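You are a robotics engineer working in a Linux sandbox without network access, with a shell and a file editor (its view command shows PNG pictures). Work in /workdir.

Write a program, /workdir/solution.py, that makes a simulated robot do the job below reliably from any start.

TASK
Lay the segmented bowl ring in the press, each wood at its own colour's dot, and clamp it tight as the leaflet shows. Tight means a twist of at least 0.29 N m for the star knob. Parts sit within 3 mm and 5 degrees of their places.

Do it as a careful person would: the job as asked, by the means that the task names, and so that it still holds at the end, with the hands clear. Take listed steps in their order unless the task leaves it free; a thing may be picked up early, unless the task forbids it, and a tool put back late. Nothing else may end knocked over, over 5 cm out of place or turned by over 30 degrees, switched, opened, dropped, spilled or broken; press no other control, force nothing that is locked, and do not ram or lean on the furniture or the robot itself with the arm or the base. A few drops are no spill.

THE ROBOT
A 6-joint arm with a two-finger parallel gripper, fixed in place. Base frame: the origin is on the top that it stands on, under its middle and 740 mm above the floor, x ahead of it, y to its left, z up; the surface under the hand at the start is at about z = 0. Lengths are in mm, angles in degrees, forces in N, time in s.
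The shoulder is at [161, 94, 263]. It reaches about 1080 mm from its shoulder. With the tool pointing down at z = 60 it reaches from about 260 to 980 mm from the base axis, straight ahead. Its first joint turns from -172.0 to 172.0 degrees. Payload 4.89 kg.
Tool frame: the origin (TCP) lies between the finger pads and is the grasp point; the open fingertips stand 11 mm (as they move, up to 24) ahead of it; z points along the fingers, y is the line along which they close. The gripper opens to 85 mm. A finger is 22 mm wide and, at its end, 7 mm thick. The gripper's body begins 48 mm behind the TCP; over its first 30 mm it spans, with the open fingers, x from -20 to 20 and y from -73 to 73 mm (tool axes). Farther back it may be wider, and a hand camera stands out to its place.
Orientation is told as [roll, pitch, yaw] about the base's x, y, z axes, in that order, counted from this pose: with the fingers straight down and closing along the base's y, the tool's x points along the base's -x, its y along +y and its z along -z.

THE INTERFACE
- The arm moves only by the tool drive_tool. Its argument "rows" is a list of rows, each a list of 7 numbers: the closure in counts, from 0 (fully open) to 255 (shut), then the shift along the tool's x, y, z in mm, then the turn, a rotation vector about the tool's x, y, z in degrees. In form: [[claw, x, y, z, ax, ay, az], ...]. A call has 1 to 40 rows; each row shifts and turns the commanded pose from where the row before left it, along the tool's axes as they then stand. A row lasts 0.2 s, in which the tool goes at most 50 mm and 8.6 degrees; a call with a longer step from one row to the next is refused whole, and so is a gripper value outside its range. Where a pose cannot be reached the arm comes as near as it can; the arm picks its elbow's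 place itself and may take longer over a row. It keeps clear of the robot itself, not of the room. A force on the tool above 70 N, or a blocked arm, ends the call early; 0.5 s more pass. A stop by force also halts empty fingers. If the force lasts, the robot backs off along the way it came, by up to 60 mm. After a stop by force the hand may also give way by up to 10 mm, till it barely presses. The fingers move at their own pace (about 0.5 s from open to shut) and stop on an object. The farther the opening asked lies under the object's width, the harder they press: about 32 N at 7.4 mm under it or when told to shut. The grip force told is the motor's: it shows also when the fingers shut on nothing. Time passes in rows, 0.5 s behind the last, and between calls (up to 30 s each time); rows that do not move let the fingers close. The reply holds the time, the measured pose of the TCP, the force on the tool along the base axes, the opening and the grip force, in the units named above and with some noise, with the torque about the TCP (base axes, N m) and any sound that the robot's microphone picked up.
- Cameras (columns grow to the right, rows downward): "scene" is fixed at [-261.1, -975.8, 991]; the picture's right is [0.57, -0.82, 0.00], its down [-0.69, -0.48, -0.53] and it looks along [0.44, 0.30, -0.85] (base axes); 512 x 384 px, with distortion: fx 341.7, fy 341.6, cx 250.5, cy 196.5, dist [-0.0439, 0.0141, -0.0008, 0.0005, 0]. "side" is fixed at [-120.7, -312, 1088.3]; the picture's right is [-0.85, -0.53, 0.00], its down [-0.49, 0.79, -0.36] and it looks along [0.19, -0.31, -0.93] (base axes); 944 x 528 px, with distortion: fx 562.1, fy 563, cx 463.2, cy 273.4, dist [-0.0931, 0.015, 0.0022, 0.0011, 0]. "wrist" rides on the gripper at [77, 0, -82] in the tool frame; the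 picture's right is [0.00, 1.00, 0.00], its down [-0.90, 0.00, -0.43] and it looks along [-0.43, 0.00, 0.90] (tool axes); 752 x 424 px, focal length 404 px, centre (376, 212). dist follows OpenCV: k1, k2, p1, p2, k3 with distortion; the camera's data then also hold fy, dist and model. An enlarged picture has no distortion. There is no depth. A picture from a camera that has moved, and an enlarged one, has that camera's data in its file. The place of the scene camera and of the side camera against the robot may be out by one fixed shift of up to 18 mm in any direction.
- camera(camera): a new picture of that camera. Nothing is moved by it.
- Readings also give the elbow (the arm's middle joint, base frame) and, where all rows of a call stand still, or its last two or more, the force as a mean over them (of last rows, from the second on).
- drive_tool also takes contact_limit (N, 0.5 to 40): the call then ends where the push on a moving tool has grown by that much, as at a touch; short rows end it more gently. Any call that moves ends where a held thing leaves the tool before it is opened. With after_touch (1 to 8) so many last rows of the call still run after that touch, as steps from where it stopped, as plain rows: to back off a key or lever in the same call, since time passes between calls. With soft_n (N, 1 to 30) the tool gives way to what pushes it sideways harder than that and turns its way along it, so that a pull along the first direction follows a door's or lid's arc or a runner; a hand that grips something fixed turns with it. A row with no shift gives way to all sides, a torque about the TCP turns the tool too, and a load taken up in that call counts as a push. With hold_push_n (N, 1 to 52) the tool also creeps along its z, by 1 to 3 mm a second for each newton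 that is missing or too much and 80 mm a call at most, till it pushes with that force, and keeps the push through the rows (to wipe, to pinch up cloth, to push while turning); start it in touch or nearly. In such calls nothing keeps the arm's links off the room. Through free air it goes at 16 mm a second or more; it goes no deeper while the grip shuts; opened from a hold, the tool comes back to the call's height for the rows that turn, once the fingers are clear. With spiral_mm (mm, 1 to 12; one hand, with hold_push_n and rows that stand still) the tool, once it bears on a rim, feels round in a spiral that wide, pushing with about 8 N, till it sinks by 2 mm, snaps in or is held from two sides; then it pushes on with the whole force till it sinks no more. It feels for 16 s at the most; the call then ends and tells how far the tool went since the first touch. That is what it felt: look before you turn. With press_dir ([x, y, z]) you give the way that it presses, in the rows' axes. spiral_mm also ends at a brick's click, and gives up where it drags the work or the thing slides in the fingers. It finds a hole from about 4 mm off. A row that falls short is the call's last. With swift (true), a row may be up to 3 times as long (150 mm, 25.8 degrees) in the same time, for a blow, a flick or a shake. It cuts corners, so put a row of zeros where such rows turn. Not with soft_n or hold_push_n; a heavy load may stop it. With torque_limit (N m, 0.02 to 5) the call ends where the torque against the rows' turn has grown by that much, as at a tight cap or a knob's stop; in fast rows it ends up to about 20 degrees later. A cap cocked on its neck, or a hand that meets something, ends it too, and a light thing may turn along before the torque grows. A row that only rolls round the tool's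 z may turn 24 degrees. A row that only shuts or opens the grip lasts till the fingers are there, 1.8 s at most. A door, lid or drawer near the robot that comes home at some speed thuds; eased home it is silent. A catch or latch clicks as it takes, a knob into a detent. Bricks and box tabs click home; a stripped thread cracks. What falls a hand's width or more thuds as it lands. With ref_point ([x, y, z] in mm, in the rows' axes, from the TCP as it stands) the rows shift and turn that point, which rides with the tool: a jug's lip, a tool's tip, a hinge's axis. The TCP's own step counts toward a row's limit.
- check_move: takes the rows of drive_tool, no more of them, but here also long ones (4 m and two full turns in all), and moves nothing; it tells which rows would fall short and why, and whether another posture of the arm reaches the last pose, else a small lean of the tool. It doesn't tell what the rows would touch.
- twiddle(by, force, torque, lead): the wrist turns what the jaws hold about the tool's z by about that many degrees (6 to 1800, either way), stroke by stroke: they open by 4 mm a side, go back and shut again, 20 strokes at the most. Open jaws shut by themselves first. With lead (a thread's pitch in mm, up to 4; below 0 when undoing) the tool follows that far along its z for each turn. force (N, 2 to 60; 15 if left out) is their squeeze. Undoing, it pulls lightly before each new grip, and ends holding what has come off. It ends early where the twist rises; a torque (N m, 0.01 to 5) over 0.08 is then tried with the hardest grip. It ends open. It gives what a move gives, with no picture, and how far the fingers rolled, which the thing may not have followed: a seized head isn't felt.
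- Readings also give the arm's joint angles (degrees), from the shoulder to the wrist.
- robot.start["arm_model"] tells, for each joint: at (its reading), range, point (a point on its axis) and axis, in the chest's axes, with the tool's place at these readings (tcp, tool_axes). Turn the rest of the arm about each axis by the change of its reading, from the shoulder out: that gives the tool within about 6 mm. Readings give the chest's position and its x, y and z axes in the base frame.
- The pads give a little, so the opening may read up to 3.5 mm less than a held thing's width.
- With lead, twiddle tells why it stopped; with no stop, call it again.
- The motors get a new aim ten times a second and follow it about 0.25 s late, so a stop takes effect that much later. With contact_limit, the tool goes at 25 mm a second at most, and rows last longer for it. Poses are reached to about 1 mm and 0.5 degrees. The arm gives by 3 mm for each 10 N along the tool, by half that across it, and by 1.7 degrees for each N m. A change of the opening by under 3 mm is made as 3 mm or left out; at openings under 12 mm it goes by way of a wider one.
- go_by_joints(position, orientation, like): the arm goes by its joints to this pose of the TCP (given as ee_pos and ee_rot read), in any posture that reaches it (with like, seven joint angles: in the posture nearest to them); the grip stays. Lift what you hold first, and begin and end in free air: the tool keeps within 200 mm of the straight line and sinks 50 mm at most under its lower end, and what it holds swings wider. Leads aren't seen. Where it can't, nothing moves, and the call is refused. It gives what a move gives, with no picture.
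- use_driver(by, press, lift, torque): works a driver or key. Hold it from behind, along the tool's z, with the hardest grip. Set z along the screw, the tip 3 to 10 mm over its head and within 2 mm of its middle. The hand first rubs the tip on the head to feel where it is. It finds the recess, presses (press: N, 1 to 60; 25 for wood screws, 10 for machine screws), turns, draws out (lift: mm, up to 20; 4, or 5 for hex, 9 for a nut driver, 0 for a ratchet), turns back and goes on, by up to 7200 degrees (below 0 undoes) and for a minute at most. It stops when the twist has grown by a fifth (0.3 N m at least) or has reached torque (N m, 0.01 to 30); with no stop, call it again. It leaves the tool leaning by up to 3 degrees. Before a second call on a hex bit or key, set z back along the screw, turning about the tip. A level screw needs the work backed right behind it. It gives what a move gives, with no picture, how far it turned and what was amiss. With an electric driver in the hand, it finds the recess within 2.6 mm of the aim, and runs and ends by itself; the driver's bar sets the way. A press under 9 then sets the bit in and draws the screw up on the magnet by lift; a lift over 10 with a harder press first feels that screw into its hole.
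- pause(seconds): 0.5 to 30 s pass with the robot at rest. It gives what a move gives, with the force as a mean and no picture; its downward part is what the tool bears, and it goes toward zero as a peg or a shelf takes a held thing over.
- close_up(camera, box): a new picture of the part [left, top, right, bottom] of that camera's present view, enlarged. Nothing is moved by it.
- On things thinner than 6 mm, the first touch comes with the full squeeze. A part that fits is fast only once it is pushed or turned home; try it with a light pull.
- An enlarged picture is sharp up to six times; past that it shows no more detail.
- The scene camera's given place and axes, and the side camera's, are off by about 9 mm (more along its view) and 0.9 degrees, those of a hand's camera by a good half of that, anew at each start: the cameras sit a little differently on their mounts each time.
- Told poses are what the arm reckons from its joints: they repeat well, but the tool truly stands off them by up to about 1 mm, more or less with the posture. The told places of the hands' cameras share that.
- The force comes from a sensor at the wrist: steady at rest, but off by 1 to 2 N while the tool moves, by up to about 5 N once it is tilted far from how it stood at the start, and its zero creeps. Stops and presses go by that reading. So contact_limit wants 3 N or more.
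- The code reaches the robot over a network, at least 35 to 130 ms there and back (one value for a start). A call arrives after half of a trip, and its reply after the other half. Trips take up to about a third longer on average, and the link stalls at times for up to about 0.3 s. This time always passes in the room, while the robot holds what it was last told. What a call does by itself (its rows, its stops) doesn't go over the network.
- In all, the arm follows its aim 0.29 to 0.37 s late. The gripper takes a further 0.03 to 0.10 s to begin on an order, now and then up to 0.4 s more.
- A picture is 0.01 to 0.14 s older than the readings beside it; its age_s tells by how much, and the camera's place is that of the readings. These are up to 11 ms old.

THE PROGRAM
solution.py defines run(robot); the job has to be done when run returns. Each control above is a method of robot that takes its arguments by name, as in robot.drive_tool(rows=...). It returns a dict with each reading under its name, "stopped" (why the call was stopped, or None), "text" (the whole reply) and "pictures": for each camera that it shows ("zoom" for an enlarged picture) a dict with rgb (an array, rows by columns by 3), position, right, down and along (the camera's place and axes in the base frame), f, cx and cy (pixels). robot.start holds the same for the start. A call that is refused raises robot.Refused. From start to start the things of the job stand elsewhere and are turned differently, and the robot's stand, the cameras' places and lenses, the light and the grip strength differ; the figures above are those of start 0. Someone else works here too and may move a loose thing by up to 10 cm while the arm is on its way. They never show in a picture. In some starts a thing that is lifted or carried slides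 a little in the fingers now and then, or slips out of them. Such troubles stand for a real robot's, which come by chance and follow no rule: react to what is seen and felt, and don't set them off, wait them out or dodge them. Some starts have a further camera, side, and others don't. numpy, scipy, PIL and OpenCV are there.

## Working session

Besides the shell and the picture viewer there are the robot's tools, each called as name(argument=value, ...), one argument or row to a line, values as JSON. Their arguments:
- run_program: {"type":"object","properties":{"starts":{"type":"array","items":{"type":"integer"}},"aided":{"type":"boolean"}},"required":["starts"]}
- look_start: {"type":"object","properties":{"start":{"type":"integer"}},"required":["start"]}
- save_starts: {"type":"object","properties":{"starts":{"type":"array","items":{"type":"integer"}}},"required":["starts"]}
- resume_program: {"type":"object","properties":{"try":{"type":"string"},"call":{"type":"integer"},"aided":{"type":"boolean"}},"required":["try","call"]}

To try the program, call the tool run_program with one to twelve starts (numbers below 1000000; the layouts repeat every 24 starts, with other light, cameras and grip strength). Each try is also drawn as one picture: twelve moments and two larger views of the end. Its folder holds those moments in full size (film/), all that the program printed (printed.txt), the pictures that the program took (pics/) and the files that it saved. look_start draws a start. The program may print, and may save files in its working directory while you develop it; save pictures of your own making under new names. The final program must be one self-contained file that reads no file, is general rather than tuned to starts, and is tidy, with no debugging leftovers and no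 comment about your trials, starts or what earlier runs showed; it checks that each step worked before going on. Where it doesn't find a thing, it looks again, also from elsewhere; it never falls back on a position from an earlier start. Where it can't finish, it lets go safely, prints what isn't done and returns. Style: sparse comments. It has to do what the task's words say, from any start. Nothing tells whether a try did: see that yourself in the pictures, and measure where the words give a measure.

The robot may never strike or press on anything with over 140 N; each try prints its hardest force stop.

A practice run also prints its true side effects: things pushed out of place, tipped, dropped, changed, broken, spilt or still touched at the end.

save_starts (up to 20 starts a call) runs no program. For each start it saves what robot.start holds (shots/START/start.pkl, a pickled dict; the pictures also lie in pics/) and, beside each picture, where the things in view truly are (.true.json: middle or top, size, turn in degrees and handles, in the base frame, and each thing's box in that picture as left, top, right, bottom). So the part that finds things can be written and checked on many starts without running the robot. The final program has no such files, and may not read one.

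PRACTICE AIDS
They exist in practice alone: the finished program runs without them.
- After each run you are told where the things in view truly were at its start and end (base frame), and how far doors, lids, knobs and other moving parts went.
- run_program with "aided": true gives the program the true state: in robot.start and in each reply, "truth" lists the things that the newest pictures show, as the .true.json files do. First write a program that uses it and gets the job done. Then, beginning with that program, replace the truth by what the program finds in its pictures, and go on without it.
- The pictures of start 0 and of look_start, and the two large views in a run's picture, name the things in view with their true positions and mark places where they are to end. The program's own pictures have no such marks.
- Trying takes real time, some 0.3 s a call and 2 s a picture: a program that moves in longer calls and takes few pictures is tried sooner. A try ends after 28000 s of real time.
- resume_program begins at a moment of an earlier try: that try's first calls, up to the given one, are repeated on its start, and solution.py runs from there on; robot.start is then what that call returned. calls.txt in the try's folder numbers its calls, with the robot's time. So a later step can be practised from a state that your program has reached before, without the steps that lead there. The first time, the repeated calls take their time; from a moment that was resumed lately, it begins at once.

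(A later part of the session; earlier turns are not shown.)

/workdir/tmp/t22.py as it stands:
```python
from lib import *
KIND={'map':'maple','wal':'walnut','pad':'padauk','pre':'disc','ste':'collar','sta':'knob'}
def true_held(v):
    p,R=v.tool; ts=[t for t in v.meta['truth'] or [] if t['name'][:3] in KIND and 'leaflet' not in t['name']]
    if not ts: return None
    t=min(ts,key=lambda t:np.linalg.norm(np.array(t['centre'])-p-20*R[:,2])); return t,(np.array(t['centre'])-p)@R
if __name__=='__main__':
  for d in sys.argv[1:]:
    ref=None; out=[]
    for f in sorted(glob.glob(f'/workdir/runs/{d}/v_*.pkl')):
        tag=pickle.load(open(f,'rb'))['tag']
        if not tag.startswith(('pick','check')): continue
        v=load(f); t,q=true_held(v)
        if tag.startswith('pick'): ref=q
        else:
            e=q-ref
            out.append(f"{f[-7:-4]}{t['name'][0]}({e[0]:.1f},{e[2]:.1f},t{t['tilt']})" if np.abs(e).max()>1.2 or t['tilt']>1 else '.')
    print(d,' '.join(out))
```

run_program(
  starts=[25,26,27,29,30,31,34,35,38,42,45,47],
  aided=true,
)

```text
start 25: the program ran to its end; ended at 661 s after 415 calls; force stops 0; side effects: none; picture: runs/018_start25/film.png
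truly, at the start (base frame, mm): maple segment middle [277.0, -713.0, 11.0], turned 13.0 degrees; walnut segment middle [185.0, -708.0, 11.0], turned -157.0 degrees; maple segment middle [350.0, -798.0, 11.0], turned 91.0 degrees; padauk segment middle [365.0, -635.0, 11.0], turned 115.0 degrees; maple segment middle [306.0, -579.0, 11.0], turned 80.0 degrees; walnut segment middle [282.0, -783.0, 11.0], turned -180.0 degrees; maple segment middle [385.0, -697.0, 11.0], turned 21.0 degrees; padauk segment middle [132.0, -514.0, 11.0], turned 92.0 degrees; maple segment middle [176.0, -599.0, 11.0], turned 39.0 degrees; walnut segment middle [272.0, -897.0, 11.0], turned 165.0 degrees; maple segment middle [525.0, -801.0, 11.0], turned 31.0 degrees; padauk segment middle [223.0, -790.0, 11.0], turned -18.0 degrees; pressure disc middle [375.0, -115.0, 16.0], turned 76.0 degrees; steel collar middle [123.0, -425.0, 5.0], turned -56.0 degrees; star knob middle [72.0, -274.0, 12.0], turned -127.0 degrees
truly, at the end (base frame, mm): maple segment middle [363.0, -476.0, 29.0], turned -30.0 degrees; walnut segment middle [338.0, -503.0, 29.0], turned -60.0 degrees; maple segment middle [238.0, -402.0, 29.0], turned 149.0 degrees; padauk segment middle [373.0, -440.0, 29.0], turned -1.0 degrees; maple segment middle [238.0, -477.0, 29.0], turned -149.0 degrees; walnut segment middle [227.0, -438.0, 29.0], turned 179.0 degrees; maple segment middle [363.0, -403.0, 29.0], turned 29.0 degrees; padauk segment middle [265.0, -376.0, 29.0], turned 119.0 degrees; maple segment middle [301.0, -367.0, 29.0], turned 89.0 degrees; walnut segment middle [337.0, -377.0, 29.0], turned 59.0 degrees; maple segment middle [302.0, -513.0, 29.0], turned -89.0 degrees; padauk segment middle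 [265.0, -504.0, 29.0], turned -119.0 degrees; pressure disc middle [300.0, -440.0, 56.0], turned 46.0 degrees; steel collar middle [300.0, -440.0, 77.0], turned -26.0 degrees; star knob middle [300.0, -440.0, 94.0], turned -128.0 degrees; segment press leaflet middle [591.0, -440.0, 133.0], turned -90.0 degrees
maple: the part wasn't gripped
end: tight=True placed=15 t=661s calls=415 pics=61 cpu=100

start 26: the program ran to its end; ended at 639 s after 396 calls; force stops 0; side effects: none; picture: runs/018_start26/film.png
truly, at the start (base frame, mm): maple segment middle [164.0, -867.0, 11.0], turned -19.0 degrees; walnut segment middle [49.0, -764.0, 11.0], turned 77.0 degrees; maple segment middle [416.0, -857.0, 11.0], turned 166.0 degrees; padauk segment middle [388.0, -769.0, 11.0], turned -64.0 degrees; maple segment middle [267.0, -776.0, 11.0], turned -123.0 degrees; walnut segment middle [253.0, -964.0, 11.0], turned -29.0 degrees; maple segment middle [259.0, -855.0, 11.0], turned 11.0 degrees; padauk segment middle [47.0, -698.0, 11.0], turned 38.0 degrees; maple segment middle [205.0, -783.0, 11.0], turned 4.0 degrees; walnut segment middle [183.0, -988.0, 11.0], turned 107.0 degrees; maple segment middle [350.0, -835.0, 11.0], turned 91.0 degrees; padauk segment middle [314.0, -941.0, 11.0], turned -25.0 degrees; pressure disc middle [297.0, -256.0, 16.0], turned 95.0 degrees; steel collar middle [47.0, -520.0, 5.0], turned -57.0 degrees; star knob middle [77.0, -447.0, 12.0], turned -119.0 degrees; green pencil middle [369.0, -115.0, 86.0], turned 90.0 degrees
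truly, at the end (base frame, mm): maple segment middle [186.0, -627.0, 29.0], turned -150.0 degrees; walnut segment middle [286.0, -527.0, 29.0], turned 60.0 degrees; maple segment middle [187.0, -554.0, 29.0], turned 150.0 degrees; padauk segment middle [213.0, -653.0, 29.0], turned -120.0 degrees; maple segment middle [250.0, -663.0, 29.0], turned -89.0 degrees; walnut segment middle [288.0, -653.0, 29.0], turned -60.0 degrees; maple segment middle [313.0, -554.0, 29.0], turned 30.0 degrees; padauk segment middle [214.0, -527.0, 29.0], turned 120.0 degrees; maple segment middle [314.0, -626.0, 29.0], turned -30.0 degrees; walnut segment middle [177.0, -590.0, 29.0], turned 180.0 degrees; maple segment middle [250.0, -517.0, 29.0], turned 90.0 degrees; padauk segment middle [323.0, -590.0, 29.0], turned 0.0 degrees; pressure disc middle [250.0, -591.0, 56.0], turned 100.0 degrees; steel collar middle [250.0, -591.0, 77.0], turned -29.0 degrees; star knob middle [250.0, -590.0, 94.0], turned -131.0 degrees; segment press leaflet middle [541.0, -590.0, 133.0], turned -90.0 degrees
end: tight=True placed=15 t=639s calls=396 pics=60 cpu=105

start 27: the program ran to its end; ended at 737 s after 510 calls; force stops 0; side effects: none; picture: runs/018_start27/film.png
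truly, at the start (base frame, mm): maple segment middle [268.0, -740.0, 11.0], turned 69.0 degrees; walnut segment middle [178.0, -739.0, 11.0], turned 17.0 degrees; maple segment middle [423.0, -801.0, 11.0], turned 54.0 degrees; padauk segment middle [386.0, -740.0, 11.0], turned -75.0 degrees; maple segment middle [327.0, -725.0, 11.0], turned -5.0 degrees; walnut segment middle [133.0, -840.0, 11.0], turned -23.0 degrees; maple segment middle [321.0, -805.0, 11.0], turned -171.0 degrees; padauk segment middle [137.0, -673.0, 11.0], turned 41.0 degrees; maple segment middle [273.0, -685.0, 11.0], turned 93.0 degrees; walnut segment middle [190.0, -860.0, 11.0], turned -5.0 degrees; maple segment middle [529.0, -859.0, 11.0], turned -136.0 degrees; padauk segment middle [317.0, -927.0, 11.0], turned -18.0 degrees; pressure disc middle [273.0, -267.0, 16.0], turned 168.0 degrees; steel collar middle [102.0, -423.0, 5.0], turned 115.0 degrees; star knob middle [18.0, -397.0, 12.0], turned 100.0 degrees
truly, at the end (base frame, mm): maple segment middle [301.0, -467.0, 29.0], turned 89.0 degrees; walnut segment middle [338.0, -477.0, 29.0], turned 60.0 degrees; maple segment middle [364.0, -503.0, 29.0], turned 30.0 degrees; padauk segment middle [263.0, -603.0, 29.0], turned -120.0 degrees; maple segment middle [364.0, -576.0, 29.0], turned -30.0 degrees; walnut segment middle [337.0, -603.0, 29.0], turned -60.0 degrees; maple segment middle [237.0, -577.0, 29.0], turned -150.0 degrees; padauk segment middle [265.0, -476.0, 29.0], turned 119.0 degrees; maple segment middle [237.0, -503.0, 29.0], turned 149.0 degrees; walnut segment middle [227.0, -541.0, 29.0], turned -180.0 degrees; maple segment middle [300.0, -613.0, 29.0], turned -90.0 degrees; padauk segment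 middle [374.0, -540.0, 29.0], turned 0.0 degrees; pressure disc middle [301.0, -540.0, 56.0], turned 177.0 degrees; steel collar middle [300.0, -540.0, 77.0], turned 146.0 degrees; star knob middle [20.0, -400.0, 12.0], turned 90.0 degrees; turned pen middle [220.0, -66.0, 79.0], turned 90.0 degrees
knob: no knob part can be reached
knob: no knob part can be reached
Stopped: the knob part can't be put in. Not done: 1 x knob, the tightening.
end: tight=False placed=14 t=737s calls=510 pics=66 cpu=111

start 29: the program ran to its end; ended at 1880 s after 812 calls; force stops 0; side effects: none; picture: runs/018_start29/film.png
truly, at the start (base frame, mm): maple segment middle [388.0, -760.0, 11.0], turned 33.0 degrees; walnut segment middle [121.0, -766.0, 11.0], turned -95.0 degrees; maple segment middle [461.0, -741.0, 11.0], turned 41.0 degrees; padauk segment middle [426.0, -648.0, 11.0], turned -125.0 degrees; maple segment middle [295.0, -673.0, 11.0], turned 6.0 degrees; walnut segment middle [281.0, -935.0, 11.0], turned -127.0 degrees; maple segment middle [295.0, -789.0, 11.0], turned 23.0 degrees; padauk segment middle [118.0, -608.0, 11.0], turned -37.0 degrees; maple segment middle [236.0, -712.0, 11.0], turned 111.0 degrees; walnut segment middle [235.0, -840.0, 11.0], turned -153.0 degrees; maple segment middle [572.0, -877.0, 11.0], turned 90.0 degrees; padauk segment middle [378.0, -862.0, 11.0], turned -121.0 degrees; pressure disc middle [373.0, -246.0, 16.0], turned -17.0 degrees; steel collar middle [134.0, -434.0, 5.0], turned 174.0 degrees; star knob middle [150.0, -251.0, 12.0], turned -69.0 degrees; segment press leaflet middle [596.0, -483.0, 133.0], turned -90.0 degrees
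truly, at the end (base frame, mm): maple segment middle [301.0, -417.0, 29.0], turned 90.0 degrees; walnut segment middle [338.0, -552.0, 29.0], turned -59.0 degrees; maple segment middle [364.0, -453.0, 29.0], turned 30.0 degrees; padauk segment middle [260.0, -547.0, 38.0], turned -120.0 degrees; maple segment middle [364.0, -525.0, 29.0], turned -29.0 degrees; walnut segment middle [337.0, -426.0, 29.0], turned 60.0 degrees; maple segment middle [302.0, -563.0, 29.0], turned -90.0 degrees; padauk segment middle [265.0, -426.0, 29.0], turned 119.0 degrees; maple segment middle [238.0, -452.0, 29.0], turned 149.0 degrees; walnut segment middle [227.0, -488.0, 29.0], turned 178.0 degrees; maple segment middle [236.0, -524.0, 29.0], turned -152.0 degrees; padauk segment middle [374.0, -489.0, 29.0], turned 0.0 degrees; pressure disc middle [300.0, -730.0, 16.0], turned -45.0 degrees; star knob middle [150.0, -251.0, 12.0], turned -69.0 degrees; segment press leaflet middle [596.0, -483.0, 133.0], turned -90.0 degrees
padauk: the part wasn't gripped
disc: the part doesn't go in
disc: the part doesn't go in
disc: the part doesn't go in
disc: the part doesn't go in
disc: the part doesn't go in
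disc: the part doesn't go in
disc: the part doesn't go in
disc: the part doesn't go in
disc: the part doesn't go in
disc: the part doesn't go in
disc: the part doesn't go in
disc: the part doesn't go in
Stopped: the disc part can't be put in. Not done: 1 x disc, 1 x collar, 1 x knob, the tightening.
end: tight=False placed=12 t=1880s calls=812 pics=126 cpu=193

start 30: the program ran to its end; ended at 3 s after 2 calls; force stops 0; side effects: none; picture: runs/018_start30/film.png
truly, at the start (base frame, mm): maple segment middle [142.0, -682.0, 11.0], turned 61.0 degrees; walnut segment middle [42.0, -673.0, 11.0], turned -149.0 degrees; maple segment middle [401.0, -782.0, 11.0], turned 162.0 degrees; padauk segment middle [415.0, -672.0, 11.0], turned 150.0 degrees; maple segment middle [315.0, -658.0, 11.0], turned 179.0 degrees; walnut segment middle [180.0, -929.0, 11.0], turned 157.0 degrees; maple segment middle [305.0, -776.0, 11.0], turned 16.0 degrees; padauk segment middle [207.0, -789.0, 11.0], turned 77.0 degrees; maple segment middle [216.0, -708.0, 11.0], turned 11.0 degrees; walnut segment middle [118.0, -777.0, 11.0], turned -128.0 degrees; maple segment middle [435.0, -886.0, 11.0], turned 146.0 degrees; padauk segment middle [319.0, -848.0, 11.0], turned 114.0 degrees; pressure disc middle [333.0, -182.0, 16.0], turned -179.0 degrees; steel collar middle [182.0, -231.0, 5.0], turned 90.0 degrees; star knob middle [298.0, -317.0, 12.0], turned 163.0 degrees
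truly, at the end (base frame, mm): maple segment middle [142.0, -682.0, 11.0], turned 61.0 degrees; walnut segment middle [42.0, -673.0, 11.0], turned -149.0 degrees; maple segment middle [401.0, -782.0, 11.0], turned 162.0 degrees; padauk segment middle [415.0, -672.0, 11.0], turned 150.0 degrees; maple segment middle [315.0, -658.0, 11.0], turned 179.0 degrees; walnut segment middle [180.0, -929.0, 11.0], turned 157.0 degrees; maple segment middle [305.0, -776.0, 11.0], turned 16.0 degrees; padauk segment middle [207.0, -789.0, 11.0], turned 77.0 degrees; maple segment middle [216.0, -708.0, 11.0], turned 11.0 degrees; walnut segment middle [118.0, -777.0, 11.0], turned -128.0 degrees; maple segment middle [435.0, -886.0, 11.0], turned 146.0 degrees; padauk segment middle [319.0, -848.0, 11.0], turned 114.0 degrees; pressure disc middle [333.0, -182.0, 16.0], turned -179.0 degrees; steel collar middle [182.0, -231.0, 5.0], turned 90.0 degrees; star knob middle [298.0, -317.0, 12.0], turned 163.0 degrees
Stopped: the way was blocked. Not done: all parts, the tightening.
end: tight=False placed=0 t=3s calls=2 pics=0 cpu=1

start 31: the program ran to its end; ended at 1509 s after 682 calls; force stops 0; side effects: none; picture: runs/018_start31/film.png
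truly, at the start (base frame, mm): maple segment middle [213.0, -785.0, 11.0], turned 5.0 degrees; walnut segment middle [154.0, -828.0, 11.0], turned 126.0 degrees; maple segment middle [429.0, -776.0, 11.0], turned 32.0 degrees; padauk segment middle [338.0, -726.0, 11.0], turned -40.0 degrees; maple segment middle [274.0, -745.0, 11.0], turned 49.0 degrees; walnut segment middle [115.0, -934.0, 11.0], turned -128.0 degrees; maple segment middle [318.0, -818.0, 11.0], turned -149.0 degrees; padauk segment middle [92.0, -725.0, 11.0], turned -73.0 degrees; maple segment middle [56.0, -572.0, 11.0], turned -169.0 degrees; walnut segment middle [31.0, -742.0, 11.0], turned -170.0 degrees; maple segment middle [321.0, -916.0, 11.0], turned 107.0 degrees; padauk segment middle [253.0, -893.0, 11.0], turned 3.0 degrees; pressure disc middle [272.0, -213.0, 16.0], turned -158.0 degrees; steel collar middle [42.0, -493.0, 5.0], turned 15.0 degrees; star knob middle [123.0, -272.0, 12.0], turned 83.0 degrees; segment press leaflet middle [520.0, -499.0, 133.0], turned -89.0 degrees
truly, at the end (base frame, mm): maple segment middle [314.0, -575.0, 29.0], turned -30.0 degrees; walnut segment middle [281.0, -478.0, 38.0], turned 60.0 degrees; maple segment middle [251.0, -467.0, 29.0], turned 90.0 degrees; padauk segment middle [323.0, -539.0, 29.0], turned 0.0 degrees; maple segment middle [314.0, -503.0, 29.0], turned 30.0 degrees; walnut segment middle [287.0, -603.0, 29.0], turned -59.0 degrees; maple segment middle [251.0, -613.0, 29.0], turned -89.0 degrees; padauk segment middle [215.0, -604.0, 29.0], turned -119.0 degrees; maple segment middle [188.0, -578.0, 29.0], turned -149.0 degrees; walnut segment middle [177.0, -542.0, 29.0], turned -179.0 degrees; maple segment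 middle [186.0, -505.0, 29.0], turned 151.0 degrees; padauk segment middle [221.0, -476.0, 38.0], turned 120.0 degrees; pressure disc middle [131.0, -781.0, 16.0], turned -150.0 degrees; steel collar middle [42.0, -493.0, 5.0], turned 15.0 degrees; star knob middle [123.0, -272.0, 12.0], turned 83.0 degrees
disc: the part doesn't go in
disc: the part doesn't go in
disc: the part doesn't go in
disc: the part doesn't go in
disc: the part doesn't go in
disc: the part doesn't go in
disc: the part doesn't go in
disc: the part doesn't go in
disc: the part doesn't go in
disc: the part doesn't go in
disc: the part doesn't go in
disc: the part doesn't go in
Stopped: the disc part can't be put in. Not done: 1 x disc, 1 x collar, 1 x knob, the tightening.
end: tight=False placed=12 t=1509s calls=682 pics=107 cpu=123

start 34: the program ran to its end; ended at 675 s after 535 calls; force stops 0; side effects: none; picture: runs/018_start34/film.png
truly, at the start (base frame, mm): maple segment middle [163.0, -621.0, 11.0], turned -130.0 degrees; walnut segment middle [195.0, -732.0, 11.0], turned 23.0 degrees; maple segment middle [436.0, -704.0, 11.0], turned 143.0 degrees; padauk segment middle [426.0, -630.0, 11.0], turned -31.0 degrees; maple segment middle [325.0, -618.0, 11.0], turned 14.0 degrees; walnut segment middle [257.0, -730.0, 11.0], turned -126.0 degrees; maple segment middle [356.0, -702.0, 11.0], turned 170.0 degrees; padauk segment middle [127.0, -470.0, 11.0], turned 133.0 degrees; maple segment middle [263.0, -664.0, 11.0], turned 25.0 degrees; walnut segment middle [138.0, -851.0, 11.0], turned 116.0 degrees; maple segment middle [389.0, -782.0, 11.0], turned 65.0 degrees; padauk segment middle [329.0, -853.0, 11.0], turned -170.0 degrees; pressure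 disc middle [344.0, -149.0, 16.0], turned -3.0 degrees; steel collar middle [180.0, -185.0, 5.0], turned -7.0 degrees; star knob middle [70.0, -362.0, 12.0], turned -33.0 degrees
truly, at the end (base frame, mm): maple segment middle [236.0, -476.0, 29.0], turned -150.0 degrees; walnut segment middle [336.0, -376.0, 29.0], turned 60.0 degrees; maple segment middle [237.0, -403.0, 29.0], turned 150.0 degrees; padauk segment middle [373.0, -439.0, 29.0], turned 1.0 degrees; maple segment middle [363.0, -402.0, 29.0], turned 30.0 degrees; walnut segment middle [338.0, -502.0, 29.0], turned -58.0 degrees; maple segment middle [299.0, -513.0, 29.0], turned -90.0 degrees; padauk segment middle [264.0, -377.0, 29.0], turned 120.0 degrees; maple segment middle [364.0, -475.0, 29.0], turned -29.0 degrees; walnut segment middle [227.0, -440.0, 29.0], turned -180.0 degrees; maple segment middle [300.0, -367.0, 29.0], turned 90.0 degrees; padauk segment middle [263.0, -503.0, 29.0], turned -120.0 degrees; pressure disc middle [300.0, -440.0, 56.0], turned -33.0 degrees; steel collar middle [300.0, -440.0, 77.0], turned 67.0 degrees; star knob middle [300.0, -440.0, 94.0], turned -46.0 degrees; segment press leaflet middle [584.0, -440.0, 133.0], turned -87.0 degrees
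padauk: the part slipped out
collar: the part wasn't gripped
knob: no knob part can be reached
knob: no knob part can be reached
end: tight=True placed=15 t=675s calls=535 pics=64 cpu=124

start 35: the program ran to its end; ended at 510 s after 326 calls; force stops 6, the hardest at 86 N; side effects: none; picture: runs/018_start35/film.png
truly, at the start (base frame, mm): maple segment middle [146.0, -704.0, 11.0], turned 163.0 degrees; walnut segment middle [27.0, -736.0, 11.0], turned -96.0 degrees; maple segment middle [368.0, -716.0, 11.0], turned 15.0 degrees; padauk segment middle [443.0, -682.0, 11.0], turned -121.0 degrees; maple segment middle [281.0, -723.0, 11.0], turned -18.0 degrees; walnut segment middle [282.0, -980.0, 11.0], turned -41.0 degrees; maple segment middle [336.0, -826.0, 11.0], turned 17.0 degrees; padauk segment middle [46.0, -647.0, 11.0], turned 10.0 degrees; maple segment middle [222.0, -703.0, 11.0], turned -5.0 degrees; walnut segment middle [219.0, -874.0, 11.0], turned 141.0 degrees; maple segment middle [489.0, -882.0, 11.0], turned -117.0 degrees; padauk segment middle [184.0, -794.0, 11.0], turned 13.0 degrees; pressure disc middle [303.0, -339.0, 16.0], turned -163.0 degrees; steel collar middle [56.0, -551.0, 5.0], turned -107.0 degrees; star knob middle [154.0, -246.0, 12.0], turned 79.0 degrees; segment press leaflet middle [540.0, -432.0, 133.0], turned -91.0 degrees
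truly, at the end (base frame, mm): maple segment middle [187.0, -577.0, 29.0], turned -150.0 degrees; walnut segment middle [286.0, -604.0, 29.0], turned -60.0 degrees; maple segment middle [314.0, -505.0, 29.0], turned 30.0 degrees; padauk segment middle [213.0, -604.0, 29.0], turned -120.0 degrees; maple segment middle [313.0, -577.0, 29.0], turned -30.0 degrees; walnut segment middle [177.0, -541.0, 29.0], turned -179.0 degrees; maple segment middle [252.0, -467.0, 29.0], turned 90.0 degrees; padauk segment middle [215.0, -476.0, 29.0], turned 120.0 degrees; maple segment middle [250.0, -613.0, 29.0], turned -90.0 degrees; walnut segment middle [288.0, -477.0, 29.0], turned 60.0 degrees; maple segment middle [188.0, -502.0, 29.0], turned 149.0 degrees; padauk segment middle [323.0, -541.0, 29.0], turned 0.0 degrees; pressure disc middle [251.0, -539.0, 56.0], turned -163.0 degrees; steel collar middle [250.0, -540.0, 77.0], turned -76.0 degrees; star knob middle [154.0, -246.0, 12.0], turned 79.0 degrees; pen holder leaflet middle [554.0, 221.0, 133.0], turned -90.0 degrees
knob: the way was blocked
knob: the way was blocked
knob: the way was blocked
knob: the way was blocked
knob: the way was blocked
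knob: the way was blocked
knob: the way was blocked
knob: the way was blocked
knob: the way was blocked
knob: the way was blocked
knob: the way was blocked
knob: the way was blocked
Stopped: the knob part can't be put in. Not done: 1 x knob, the tightening.
end: tight=False placed=14 t=510s calls=326 pics=58 cpu=95

start 38: the program ran to its end; ended at 639 s after 396 calls; force stops 0; side effects: none; picture: runs/018_start38/film.png
truly, at the start (base frame, mm): maple segment middle [731.0, -454.0, 11.0], turned 22.0 degrees; walnut segment middle [759.0, -515.0, 11.0], turned -33.0 degrees; maple segment middle [929.0, -278.0, 11.0], turned -87.0 degrees; padauk segment middle [800.0, -313.0, 11.0], turned -30.0 degrees; maple segment middle [745.0, -356.0, 11.0], turned -80.0 degrees; walnut segment middle [868.0, -574.0, 11.0], turned 94.0 degrees; maple segment middle [877.0, -322.0, 11.0], turned 51.0 degrees; padauk segment middle [649.0, -489.0, 11.0], turned 154.0 degrees; maple segment middle [685.0, -401.0, 11.0], turned -90.0 degrees; walnut segment middle [807.0, -629.0, 11.0], turned 144.0 degrees; maple segment middle [883.0, -417.0, 11.0], turned 54.0 degrees; padauk segment middle [828.0, -475.0, 11.0], turned -124.0 degrees; pressure disc middle [331.0, -55.0, 16.0], turned 127.0 degrees; steel collar middle [464.0, -102.0, 5.0], turned -70.0 degrees; star knob middle [435.0, -335.0, 12.0], turned -75.0 degrees; green pencil middle [229.0, 66.0, 86.0], turned 135.0 degrees
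truly, at the end (base frame, mm): maple segment middle [664.0, -222.0, 29.0], turned 15.0 degrees; walnut segment middle [664.0, -260.0, 29.0], turned -15.0 degrees; maple segment middle [524.0, -261.0, 29.0], turned -165.0 degrees; padauk segment middle [646.0, -189.0, 29.0], turned 45.0 degrees; maple segment middle [646.0, -292.0, 29.0], turned -45.0 degrees; walnut segment middle [577.0, -170.0, 29.0], turned 105.0 degrees; maple segment middle [614.0, -170.0, 29.0], turned 75.0 degrees; padauk segment middle [523.0, -224.0, 29.0], turned 166.0 degrees; maple segment middle [576.0, -311.0, 29.0], turned -105.0 degrees; walnut segment middle [544.0, -293.0, 29.0], turned -135.0 degrees; maple segment middle [541.0, -190.0, 29.0], turned 136.0 degrees; padauk segment middle [613.0, -311.0, 29.0], turned -75.0 degrees; pressure disc middle [594.0, -241.0, 56.0], turned 127.0 degrees; steel collar middle [594.0, -241.0, 77.0], turned -71.0 degrees; star knob middle [594.0, -240.0, 94.0], turned -99.0 degrees; segment press leaflet middle [722.0, 32.0, 133.0], turned -40.0 degrees
end: tight=True placed=15 t=639s calls=396 pics=59 cpu=100

start 42: the program ran to its end; ended at 1433 s after 698 calls; force stops 0; side effects: none; picture: runs/018_start42/film.png
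truly, at the start (base frame, mm): maple segment middle [265.0, -765.0, 11.0], turned 63.0 degrees; walnut segment middle [191.0, -740.0, 11.0], turned 0.0 degrees; maple segment middle [438.0, -750.0, 11.0], turned -116.0 degrees; padauk segment middle [431.0, -661.0, 11.0], turned -88.0 degrees; maple segment middle [319.0, -644.0, 11.0], turned 103.0 degrees; walnut segment middle [390.0, -859.0, 11.0], turned -147.0 degrees; maple segment middle [361.0, -724.0, 11.0], turned -175.0 degrees; padauk segment middle [219.0, -658.0, 11.0], turned -176.0 degrees; maple segment middle [377.0, -654.0, 11.0], turned 1.0 degrees; walnut segment middle [39.0, -789.0, 11.0], turned 161.0 degrees; maple segment middle [541.0, -790.0, 11.0], turned -132.0 degrees; padauk segment middle [325.0, -957.0, 11.0], turned -38.0 degrees; pressure disc middle [334.0, -211.0, 16.0], turned -155.0 degrees; steel collar middle [92.0, -348.0, 5.0], turned 121.0 degrees; star knob middle [103.0, -532.0, 12.0], turned -171.0 degrees
truly, at the end (base frame, mm): maple segment middle [301.0, -417.0, 29.0], turned 89.0 degrees; walnut segment middle [340.0, -547.0, 38.0], turned -60.0 degrees; maple segment middle [301.0, -563.0, 29.0], turned -91.0 degrees; padauk segment middle [374.0, -490.0, 29.0], turned 0.0 degrees; maple segment middle [238.0, -452.0, 29.0], turned 149.0 degrees; walnut segment middle [339.0, -432.0, 38.0], turned 60.0 degrees; maple segment middle [237.0, -526.0, 29.0], turned -149.0 degrees; padauk segment middle [262.0, -548.0, 38.0], turned -120.0 degrees; maple segment middle [364.0, -526.0, 29.0], turned -30.0 degrees; walnut segment middle [231.0, -483.0, 38.0], turned -180.0 degrees; maple segment middle [364.0, -454.0, 29.0], turned 30.0 degrees; padauk segment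 middle [265.0, -426.0, 29.0], turned 119.0 degrees; pressure disc middle [300.0, -731.0, 16.0], turned -150.0 degrees; steel collar middle [92.0, -348.0, 5.0], turned 121.0 degrees; star knob middle [103.0, -532.0, 12.0], turned -171.0 degrees; segment press leaflet middle [584.0, -530.0, 133.0], turned -90.0 degrees
maple: the part wasn't gripped
disc: the part doesn't go in
disc: the part doesn't go in
disc: the part doesn't go in
disc: the part doesn't go in
disc: the part doesn't go in
disc: the part doesn't go in
disc: the part doesn't go in
disc: the part doesn't go in
disc: the part doesn't go in
disc: the part doesn't go in
disc: the part doesn't go in
disc: the part doesn't go in
Stopped: the disc part can't be put in. Not done: 1 x disc, 1 x collar, 1 x knob, the tightening.
end: tight=False placed=12 t=1433s calls=698 pics=110 cpu=138

start 45: the program ran to its end; ended at 647 s after 394 calls; force stops 0; side effects: none; picture: runs/018_start45/film.png
truly, at the start (base frame, mm): maple segment middle [243.0, -790.0, 11.0], turned -4.0 degrees; walnut segment middle [143.0, -806.0, 11.0], turned -45.0 degrees; maple segment middle [376.0, -830.0, 11.0], turned -171.0 degrees; padauk segment middle [404.0, -722.0, 11.0], turned -1.0 degrees; maple segment middle [306.0, -734.0, 11.0], turned -5.0 degrees; walnut segment middle [256.0, -898.0, 11.0], turned -107.0 degrees; maple segment middle [357.0, -763.0, 11.0], turned 0.0 degrees; padauk segment middle [149.0, -733.0, 11.0], turned -71.0 degrees; maple segment middle [231.0, -706.0, 11.0], turned 16.0 degrees; walnut segment middle [155.0, -962.0, 11.0], turned 153.0 degrees; maple segment middle [334.0, -983.0, 11.0], turned -99.0 degrees; padauk segment middle [329.0, -891.0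, 11.0], turned 0.0 degrees; pressure disc middle [398.0, -277.0, 16.0], turned 69.0 degrees; steel collar middle [29.0, -578.0, 5.0], turned -161.0 degrees; star knob middle [202.0, -296.0, 12.0], turned -18.0 degrees
truly, at the end (base frame, mm): maple segment middle [301.0, -467.0, 29.0], turned 89.0 degrees; walnut segment middle [337.0, -604.0, 29.0], turned -60.0 degrees; maple segment middle [237.0, -578.0, 29.0], turned -149.0 degrees; padauk segment middle [373.0, -541.0, 29.0], turned -1.0 degrees; maple segment middle [363.0, -577.0, 29.0], turned -31.0 degrees; walnut segment middle [227.0, -542.0, 29.0], turned -179.0 degrees; maple segment middle [300.0, -613.0, 29.0], turned -90.0 degrees; padauk segment middle [264.0, -603.0, 29.0], turned -120.0 degrees; maple segment middle [364.0, -505.0, 29.0], turned 29.0 degrees; walnut segment middle [338.0, -478.0, 29.0], turned 59.0 degrees; maple segment middle [237.0, -502.0, 29.0], turned 149.0 degrees; padauk segment middle [265.0, -476.0, 29.0], turned 120.0 degrees; pressure disc middle [300.0, -541.0, 56.0], turned 39.0 degrees; steel collar middle [299.0, -540.0, 77.0], turned -134.0 degrees; star knob middle [300.0, -540.0, 94.0], turned -37.0 degrees; segment press leaflet middle [550.0, -634.0, 133.0], turned -92.0 degrees
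end: tight=True placed=15 t=647s calls=394 pics=58 cpu=96

start 47: the program ran to its end; ended at 1467 s after 743 calls; force stops 0; side effects: none; picture: runs/018_start47/film.png
truly, at the start (base frame, mm): maple segment middle [206.0, -771.0, 11.0], turned -15.0 degrees; walnut segment middle [-33.0, -679.0, 11.0], turned 52.0 degrees; maple segment middle [357.0, -835.0, 11.0], turned 146.0 degrees; padauk segment middle [382.0, -690.0, 11.0], turned 73.0 degrees; maple segment middle [317.0, -714.0, 11.0], turned -2.0 degrees; walnut segment middle [284.0, -964.0, 11.0], turned 6.0 degrees; maple segment middle [280.0, -787.0, 11.0], turned 13.0 degrees; padauk segment middle [7.0, -610.0, 11.0], turned -59.0 degrees; maple segment middle [146.0, -706.0, 11.0], turned 46.0 degrees; walnut segment middle [138.0, -778.0, 11.0], turned -120.0 degrees; maple segment middle [194.0, -986.0, 11.0], turned 118.0 degrees; padauk segment middle [278.0, -873.0, 11.0], turned -6.0 degrees; pressure disc middle [275.0, -205.0, 16.0], turned -13.0 degrees; steel collar middle [170.0, -364.0, 5.0], turned -132.0 degrees; star knob middle [15.0, -441.0, 12.0], turned 21.0 degrees; green pencil middle [369.0, -65.0, 86.0], turned 90.0 degrees
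truly, at the end (base frame, mm): maple segment middle [248.0, -613.0, 29.0], turned -90.0 degrees; walnut segment middle [288.0, -477.0, 29.0], turned 60.0 degrees; maple segment middle [186.0, -504.0, 29.0], turned 150.0 degrees; padauk segment middle [323.0, -541.0, 29.0], turned 0.0 degrees; maple segment middle [313.0, -577.0, 29.0], turned -30.0 degrees; walnut segment middle [177.0, -540.0, 29.0], turned -180.0 degrees; maple segment middle [314.0, -504.0, 29.0], turned 30.0 degrees; padauk segment middle [213.0, -603.0, 29.0], turned -120.0 degrees; maple segment middle [249.0, -467.0, 29.0], turned 90.0 degrees; walnut segment middle [279.0, -604.0, 38.0], turned -60.0 degrees; maple segment middle [186.0, -576.0, 29.0], turned -150.0 degrees; padauk segment middle [212.0, -477.0, 29.0], turned 120.0 degrees; pressure disc middle [10.0, -660.0, 16.0], turned -44.0 degrees; steel collar middle [170.0, -364.0, 5.0], turned -132.0 degrees; star knob middle [15.0, -441.0, 12.0], turned 21.0 degrees
maple: the part slipped out
disc: the part doesn't go in
disc: the part doesn't go in
disc: the part doesn't go in
disc: the part doesn't go in
disc: the part doesn't go in
disc: the part doesn't go in
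disc: the part doesn't go in
disc: the part slipped out
disc: the part doesn't go in
disc: the part doesn't go in
disc: the part doesn't go in
Stopped: the disc part can't be put in. Not done: 1 x disc, 1 x collar, 1 x knob, the tightening.
end: tight=False placed=12 t=1467s calls=743 pics=111 cpu=138
```

```bash
cd /workdir/tmp; cat t24.py; for s in 29 31 42 47; do echo == $s; python t24.py 018_start$s 2>&1 | head -8 | cut -c1-200; done; cat ../runs/018_start30/log.txt; cat ../runs/018_start30/calls.txt | cut -c1-300
```

```text
from t22 import *
d=sys.argv[1]; seen=set()
for f in sorted(glob.glob(f'/workdir/runs/{d}/v_*.pkl')):
    m=pickle.load(open(f,'rb'))
    for t in m['truth'] or []:
        if t['name'][:3] not in KIND or 'leaflet' in t['name']: continue
        c=np.array(t['centre'])
        if np.linalg.norm(c-m['tool'][0])<32: continue
        key=(t['name'][0],*(c/8).round())
        if all(k[0]!=key[0] or np.abs(np.array(k[1:])-key[1:]).max()>1 for k in seen) or (t['tilt']>5 and key not in seen):
            if int(f[-7:-4])>9 and (t['tilt']>5 or c[2] not in (29,)): print(f[-7:-4],m['call'],t['name'],t['centre'],t['yaw'],t['tilt'])
            seen.add(key)
== 29
014 54 padauk segment [408.0, -912.0, 11.0] -118.0 0
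016 70 padauk segment [420.0, -671.0, 11.0] -120.0 0
043 213 walnut segment [160.0, -770.0, 11.0] -150.0 0
058 296 walnut segment [329.0, -557.0, 31.0] -61.0 7
063 333 maple segment [418.0, -690.0, 11.0] 75.0 0
067 355 padauk segment [261.0, -547.0, 40.0] -132.0 76
070 370 padauk segment [260.0, -547.0, 40.0] -126.0 83
072 392 pressure disc [299.0, -731.0, 16.0] -45.0 0
== 31
026 127 walnut segment [90.0, -780.0, 11.0] -120.0 0
038 199 walnut segment [282.0, -478.0, 40.0] 74.0 75
045 246 maple segment [290.0, -740.0, 11.0] 119.0 0
048 263 padauk segment [211.0, -482.0, 40.0] 133.0 79
052 286 walnut segment [279.0, -475.0, 40.0] 69.0 88
053 302 pressure disc [130.0, -780.0, 16.0] -150.0 0
073 436 padauk segment [214.0, -480.0, 38.0] 120.0 90
096 588 padauk segment [220.0, -477.0, 38.0] 120.0 90
== 42
017 81 padauk segment [99.0, -730.0, 11.0] -60.0 0
027 142 walnut segment [179.0, -750.0, 11.0] -150.0 0
036 193 walnut segment [342.0, -547.0, 40.0] -47.0 87
042 230 padauk segment [263.0, -549.0, 40.0] -132.0 82
045 247 walnut segment [231.0, -484.0, 40.0] 168.0 78
046 255 maple segment [562.0, -797.0, 11.0] -118.0 0
048 271 maple segment [401.0, -690.0, 11.0] -119.0 0
051 289 walnut segment [340.0, -548.0, 40.0] -46.0 87
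== 47
026 124 walnut segment [111.0, -779.0, 11.0] -29.0 0
035 180 walnut segment [283.0, -601.0, 40.0] -70.0 78
037 194 maple segment [150.0, -741.0, 11.0] 60.0 0
055 316 maple segment [190.0, -761.0, 11.0] 121.0 0
059 349 pressure disc [310.0, -321.0, 16.0] -14.0 0
063 374 walnut segment [279.0, -604.0, 38.0] -60.0 90
069 428 pressure disc [10.0, -661.0, 16.0] -45.0 0
[1 2s] find_press raised Setback('the way was blocked')
1 2.2 s drive_tool
2 3.2 s drive_tool
```

```bash
cd /workdir; f(){ awk -v a=$2 -v b=$3 '{n=substr($1,2)+0; if(n>=a&&n<=b)print}' runs/018_start$1/log.txt | grep -v "fit sight\|notice\|look\|pick ->" | cut -c1-170; }; echo 31; f 31 178 200; echo 42; f 42 172 194; echo; f 42 208 248; echo 47; f 47 160 181
```

```text
31
[180 302s] approach maple -> Hold(maple[ 429.2 -775.1   11. ] y33 s0.60 tcp[ 429.2 -775.1   31.8] lean0 w24/40 direct=True) true-est [-0.2 -0.9  0. ] yaw -1 tilt 0
[185 312s] feel [ 429.2 -775.1   31.8] -> None at [ 429.1 -775.2   31.1] F[-0.4 -0.1  0.5]
[193 323s] feel [ 251.2 -467.5   46.3] -> stopped at [ 251.6 -467.5   70.5] F[ 0.3 -0.4  1.5]
[194 342s] wiggle 12 3 -> None at [ 249.4 -468.2   47.8]
[194 342s] seat 49.299071859149464 -> -1.499071859149467 at [ 249.4 -468.2   47.8]
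[196 345s] insert -> None 
[199 349s] approach maple -> Hold(maple[ 318.  -817.8   11. ] y-149 s0.58 tcp[ 318.  -817.8   31.8] lean0 w24/40 direct=True) true-est [-0.  -0.2  0. ] yaw -0 tilt 0
42
[173 295s] insert -> None 
[176 299s] approach maple -> Hold(maple[ 377.5 -653.6   11. ] y2 s0.62 tcp[ 377.5 -653.6   31.8] lean0 w24/40 direct=True) true-est [-0.5 -0.4  0. ] yaw -1 tilt 0
[179 306s] feel [ 377.5 -653.6   31.8] -> None at [ 377.4 -653.9   31.9] F[-1.  -0.3  1.4]
[187 314s] feel [ 363.3 -525.6   46.8] -> stopped at [ 363.2 -525.6   71.6] F[-0.8  0.2  2.4]
[188 332s] wiggle 12 3 -> None at [ 364.8 -524.8   49.6]
[188 332s] seat 49.80051271504257 -> -0.20051271504257073 at [ 364.8 -524.8   49.6]
[190 334s] insert -> None 
[193 338s] approach maple -> Hold(maple[ 265.7 -764.2   11. ] y64 s0.59 tcp[ 265.7 -764.2   31.8] lean0 w24/40 direct=True) true-est [-0.7 -0.8  0. ] yaw -1 tilt 0

[209 371s] insert -> None 
[212 375s] approach maple -> Hold(maple[ 360.7 -723.6   11. ] y-175 s0.58 tcp[ 360.7 -723.6   31.8] lean0 w24/40 direct=True) true-est [ 0.3 -0.4  0. ] yaw -0 tilt 0
[214 381s] feel [ 360.7 -723.6   31.8] -> None at [ 360.8 -723.5   31.8] F[-1.  -0.1  1.3]
[222 389s] feel [ 237.5 -526.2   47. ] -> stopped at [ 237.5 -527.    71.8] F[-0.8 -0.3  2.6]
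[223 399s] STOP stopped in row 3: it sank and bears again, or is held from two sides; the commanded pose is now the measured one [236.2, -525.1, 52.8] 24.1
[223 399s] wiggle 12 3 -> None at [ 236.2 -525.1   52.8]
[224 400s] feel [ 236.2 -525.1   47. ] -> stopped at [ 236.7 -525.3   52.4] F[ 0.4 -0.7  1.5]
[225 407s] STOP stopped in row 3: it sank and bears again, or is held from two sides; the commanded pose is now the measured one [239.8, -528.5, 50.2] 24.1
[225 407s] wiggle 12 3 -> None at [ 239.8 -528.5   50.2]
[225 407s] seat 49.999721245380485 -> 0.20027875461951794 at [ 239.8 -528.5   50.2]
[227 409s] insert -> None 
[230 413s] approach maple -> Hold(maple[ 319.8 -643.5   11. ] y104 s0.60 tcp[ 319.8 -643.5   31.8] lean0 w24/32 direct=True) true-est [-0.8 -0.5  0. ] yaw -1 tilt 0
[233 419s] feel [ 319.8 -643.5   31.8] -> None at [ 319.7 -644.1   30.7] F[-0.8 -0.3  1.8]
[241 428s] feel [ 236.8 -454.1   46.8] -> stopped at [ 236.8 -454.8   71. ] F[-0.5  0.1  2.2]
[242 439s] STOP stopped in row 3: it sank and bears again, or is held from two sides; the commanded pose is now the measured one [238.7, -452.6, 49.0] 24.1
[242 439s] wiggle 12 3 -> None at [ 238.7 -452.6   49. ]
[242 439s] seat 49.80353070040314 -> -0.8035307004031367 at [ 238.7 -452.6   49. ]
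[244 442s] insert -> None 
[247 447s] approach maple -> Hold(maple[ 541.9 -788.8   11. ] y-131 s0.57 tcp[ 528.1 -797.7   35.7] lean24 w44/60 direct=False) true-est [-0.9 -1.2  0. ] yaw -1 tilt 0
47
[160 292s] approach maple -> Hold(maple[ 205.3 -771.5   11. ] y-15 s0.59 tcp[ 205.3 -771.5   31.8] lean0 w24/40 direct=True) true-est [0.7 0.5 0. ] yaw 0 tilt 0
[162 299s] feel [ 205.3 -771.5   31.8] -> None at [ 205.4 -771.9   32. ] F[0.1 0.9 0.5]
[172 311s] feel [ 249.2 -613.1   47. ] -> stopped at [ 250.1 -613.4   71.7] F[-0.1  0.8  1.2]
[173 320s] STOP stopped in row 3: it sank and bears again, or is held from two sides; the commanded pose is now the measured one [247.5, -613.4, 53.0] 24.0
[173 320s] wiggle 12 3 -> None at [ 247.5 -613.4   53. ]
[174 321s] feel [ 247.5 -613.4   47. ] -> stopped at [ 247.5 -613.7   53.3] F[0.4 2.3 0.9]
[175 332s] STOP stopped in row 3: it sank and bears again, or is held from two sides; the commanded pose is now the measured one [251.5, -611.5, 50.1] 24.0
[175 332s] wiggle 12 3 -> None at [ 251.5 -611.5   50.1]
[175 332s] seat 49.99924166675336 -> 0.10075833324663819 at [ 251.5 -611.5   50.1]
[177 335s] insert -> None 
[180 337s] approach maple -> Hold(maple[ 145.6 -706.4   11. ] y46 s0.60 tcp[ 145.6 -706.4   31.8] lean0 w24/40 direct=True) true-est [0.4 0.4 0. ] yaw -0 tilt 0
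```

```bash
cd /workdir; f(){ awk -v a=$2 -v b=$3 '{n=substr($1,2)+0; if(n>=a&&n<=b)print}' runs/018_start$1/log.txt | grep -v "fit sight\|notice\|look\|pick ->" | cut -c1-330; }; echo 35; grep -n "knob" runs/018_start35/log.txt | head -3 | cut -c1-80;  f 35 280 310; echo 27; grep -c check_move runs/018_start27/log.txt; grep -v "fit sight\|notice\|look\|pick ->" runs/018_start27/log.txt | awk '/approach collar/{p=1} p' | cut -c1-300 | awk '!/check_move/ || ++n<4 || n%25==0' | head -40
```

```text
35
14:[28 35s] notice -> [disc[ 303.2 -339.1   16. ] y0 s0.83; knob[ 154.4 -246.7  
15:[28 35s] notice -> [disc[ 302.8 -339.4   16. ] y0 s0.80; knob[ 153.8 -246.7  
16:[28 35s] survey -> None leaflet 0.40 [ 445.1 -431.8   -0.1] n=17 [disc[ 302.8
[281 455s] approach collar -> Hold(collar[  55.7 -550.1    5. ] y0 s0.74 tcp[  55.7 -550.1   25.6] lean0 w34/50 direct=True) true-est [ 0.3 -0.9  0. ] yaw -107 tilt 0
[283 459s] feel [  55.7 -550.1   25.6] -> None at [  55.9 -550.2   25. ] F[ 0.3 -0.1  0.8]
[291 470s] feel [ 250.2 -539.8   93.9] -> stopped at [ 250.3 -539.7   97.1] F[0.2 0.1 1.1]
[291 470s] seat 96.94574679500595 -> 0.15425320499404904 at [ 250.3 -539.7   97.1]
[293 472s] insert -> None 
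[299 483s] approach knob -> Hold(knob[497.4  86.   12. ] y-23 s0.45 tcp[497.4  86.   26.7] lean0 w50/66 direct=True) true-est [-343.4 -332.     0. ] yaw 102 tilt 0
[300 487s] STOP stopped in row 2: the force on the tool passed its limit at 70 N (the readings are from after the stop); the commanded pose is now the measured one [487.4, 87.0, 85.8] 68.8
[300 487s] pick raised Setback('the way was blocked')
[305 494s] approach raised Setback('the way was blocked')
[307 495s] STOP stopped in row 2: the force on the tool passed its limit at 86 N (the readings are from after the stop); the commanded pose is now the measured one [499.9, 83.3, 102.2] 68.8
[307 495s] approach raised Setback('the way was blocked')
[309 497s] approach raised Setback('the way was blocked')
27
72
[290 515s] approach collar -> Hold(collar[ 103.  -422.6    5. ] y0 s0.61 tcp[ 103.  -422.6   25.6] lean0 w34/50 direct=True) true-est [-1.  -0.4  0. ] yaw 115 tilt 0
[292 519s] feel [ 103.  -422.6   25.6] -> None at [ 103.  -422.8   26.1] F[-0.5 -0.7 -0.2]
[301 530s] feel [ 301.2 -539.6   95.3] -> stopped at [ 301.1 -539.7  126.1] F[-0.6 -0.4 -1. ]
[302 538s] STOP stopped in row 3: it sank and bears again, or is held from two sides; the commanded pose is now the measured one [299.9, -539.1, 97.5] 33.2
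[302 538s] wiggle 12 3 -> None at [ 299.9 -539.1   97.5]
[302 538s] seat 98.2890413095182 -> -0.789041309518197 at [ 299.9 -539.1   97.5]
[304 540s] insert -> None 
[305 540s] check_move would fall short: row 4, 5 (row 4: the arm would meet the robot's body; short by 41.0 mm and 5.0 degrees; no clear posture reaches the last pose from here; it does with the tool turned by [11.0, 10.0, 0.0] degrees about the base axes)
[306 540s] check_move would fall short: row 4, 5 (row 4: the arm would meet the robot's body; short by 40.0 mm and 5.0 degrees; no clear posture reaches the last pose from here; it does with the tool turned by [11.0, 10.0, 0.0] degrees about the base axes)
[307 540s] check_move would fall short: row 4, 5 (row 4: the arm would meet the robot's body; short by 43.0 mm and 5.0 degrees; no clear posture reaches the last pose from here; it does with the tool turned by [11.0, 10.0, 0.0] degrees about the base axes)
[329 540s] check_move would fall short: row 4, 5 (row 4: the arm would meet the robot's body; short by 40.0 mm and 2.0 degrees; no clear posture reaches the last pose from here; it does with the tool turned by [-3.0, 15.0, 0.0] degrees about the base axes)
[340 540s] approach raised Setback('no knob part can be reached')
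[354 540s] check_move would fall short: row 6, 7 (row 6: the arm would meet the robot's body; short by 40.0 mm and 12.0 degrees; no clear posture reaches the last pose from here; it does with the tool turned by [1.0, 15.0, 0.0] degrees about the base axes)
[376 540s] approach raised Setback('no knob part can be reached')
[379 553s] approach knob -> Hold(knob[  18.1 -397.3   12. ] y10 s0.75 tcp[  20.9 -400.7   29.3] lean22 w50/66 direct=False) true-est [-0.1  0.3  0. ] yaw 90 tilt 0
[381 558s] feel [  20.9 -400.7   29.3] -> None at [  20.9 -399.9   29.2] F[ 0.4 -0.5  0.8]
[386 566s] feel [  23.2 -403.4   23.2] -> stopped at [  23.  -403.8   29.1] F[ 0.4 -1.   1.6]
[387 568s] feel [  23.  -403.8   23.2] -> stopped at [  23.  -403.8   29.1] F[ 0.9 -0.7  1.9]
[389 570s] set_down -> None 
[395 574s] approach knob -> Hold(knob[  21.1 -399.4   12. ] y60 s0.76 tcp[  24.1 -402.5   29.3] lean22 w50/66 direct=False) true-est [-1.1 -0.6  0. ] yaw 30 tilt 0
[397 578s] feel [  24.1 -402.5   29.3] -> None at [  23.7 -402.    28.8] F[ 0.6 -0.5  1.1]
[402 586s] feel [  23.6 -402.4   23. ] -> stopped at [  23.5 -402.9   28.9] F[ 0.1 -1.   1.8]
[403 588s] feel [  23.5 -402.9   23. ] -> stopped at [  23.5 -402.9   28.9] F[ 0.4 -0.6  1.6]
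[405 590s] set_down -> None 
[408 592s] approach knob -> Hold(knob[  21.2 -400.1   12. ] y-0 s0.76 tcp[  24.3 -403.2   29.3] lean22 w50/66 direct=False) true-est [-0.2  0.1  0. ] yaw 90 tilt 0
[410 596s] feel [  24.3 -403.2   29.3] -> None at [  24.6 -402.9   29.3] F[ 0.3 -0.4  0.2]
[415 604s] feel [  24.4 -402.7   23.4] -> stopped at [  24.6 -402.7   29.4] F[ 0.6 -0.7  1.6]
[416 605s] feel [  24.6 -402.7   23.4] -> stopped at [  24.6 -402.7   29.4] F[ 0.7 -0.3  1.1]
[418 608s] set_down -> None 
[421 609s] approach knob -> Hold(knob[  21.1 -399.4   12. ] y-0 s0.76 tcp[  24.1 -402.6   29.3] lean22 w50/66 direct=False) true-est [-0.1 -0.6  0. ] yaw 90 tilt 0
[423 614s] feel [  24.1 -402.6   29.3] -> None at [  23.8 -402.2   29.4] F[ 0.3 -1.   0.8]
[428 621s] feel [  23.9 -402.4   23.6] -> stopped at [  23.3 -402.6   29.2] F[ 0.3 -0.6  1.2]
[429 622s] feel [  23.3 -402.6   23.6] -> stopped at [  23.3 -402.6   29.2] F[ 0.6 -0.5  0.7]
[431 625s] set_down -> None 
[434 627s] approach knob -> Hold(knob[  20.6 -399.8   12. ] y60 s0.75 tcp[  23.7 -402.9   29.3] lean22 w50/66 direct=False) true-est [-0.6 -0.2  0. ] yaw 30 tilt 0
[436 632s] feel [  23.7 -402.9   29.3] -> None at [  23.8 -402.8   28.7] F[ 0.5 -0.7  0.6]
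[441 640s] feel [  24.1 -402.7   22.8] -> stopped at [  24.5 -403.    28.8] F[ 0.7 -0.4  1.4]
[442 642s] feel [  24.5 -403.    22.8] -> stopped at [  24.6 -403.    28.8] F[ 0.3 -0.4  1.4]
[444 644s] set_down -> None 
[447 646s] approach knob -> Hold(knob[  21.3 -399.6   12. ] y60 s0.75 tcp[  24.4 -402.7   29.3] lean22 w50/66 direct=False) true-est [-0.3 -0.4  0. ] yaw 30 tilt 0
```

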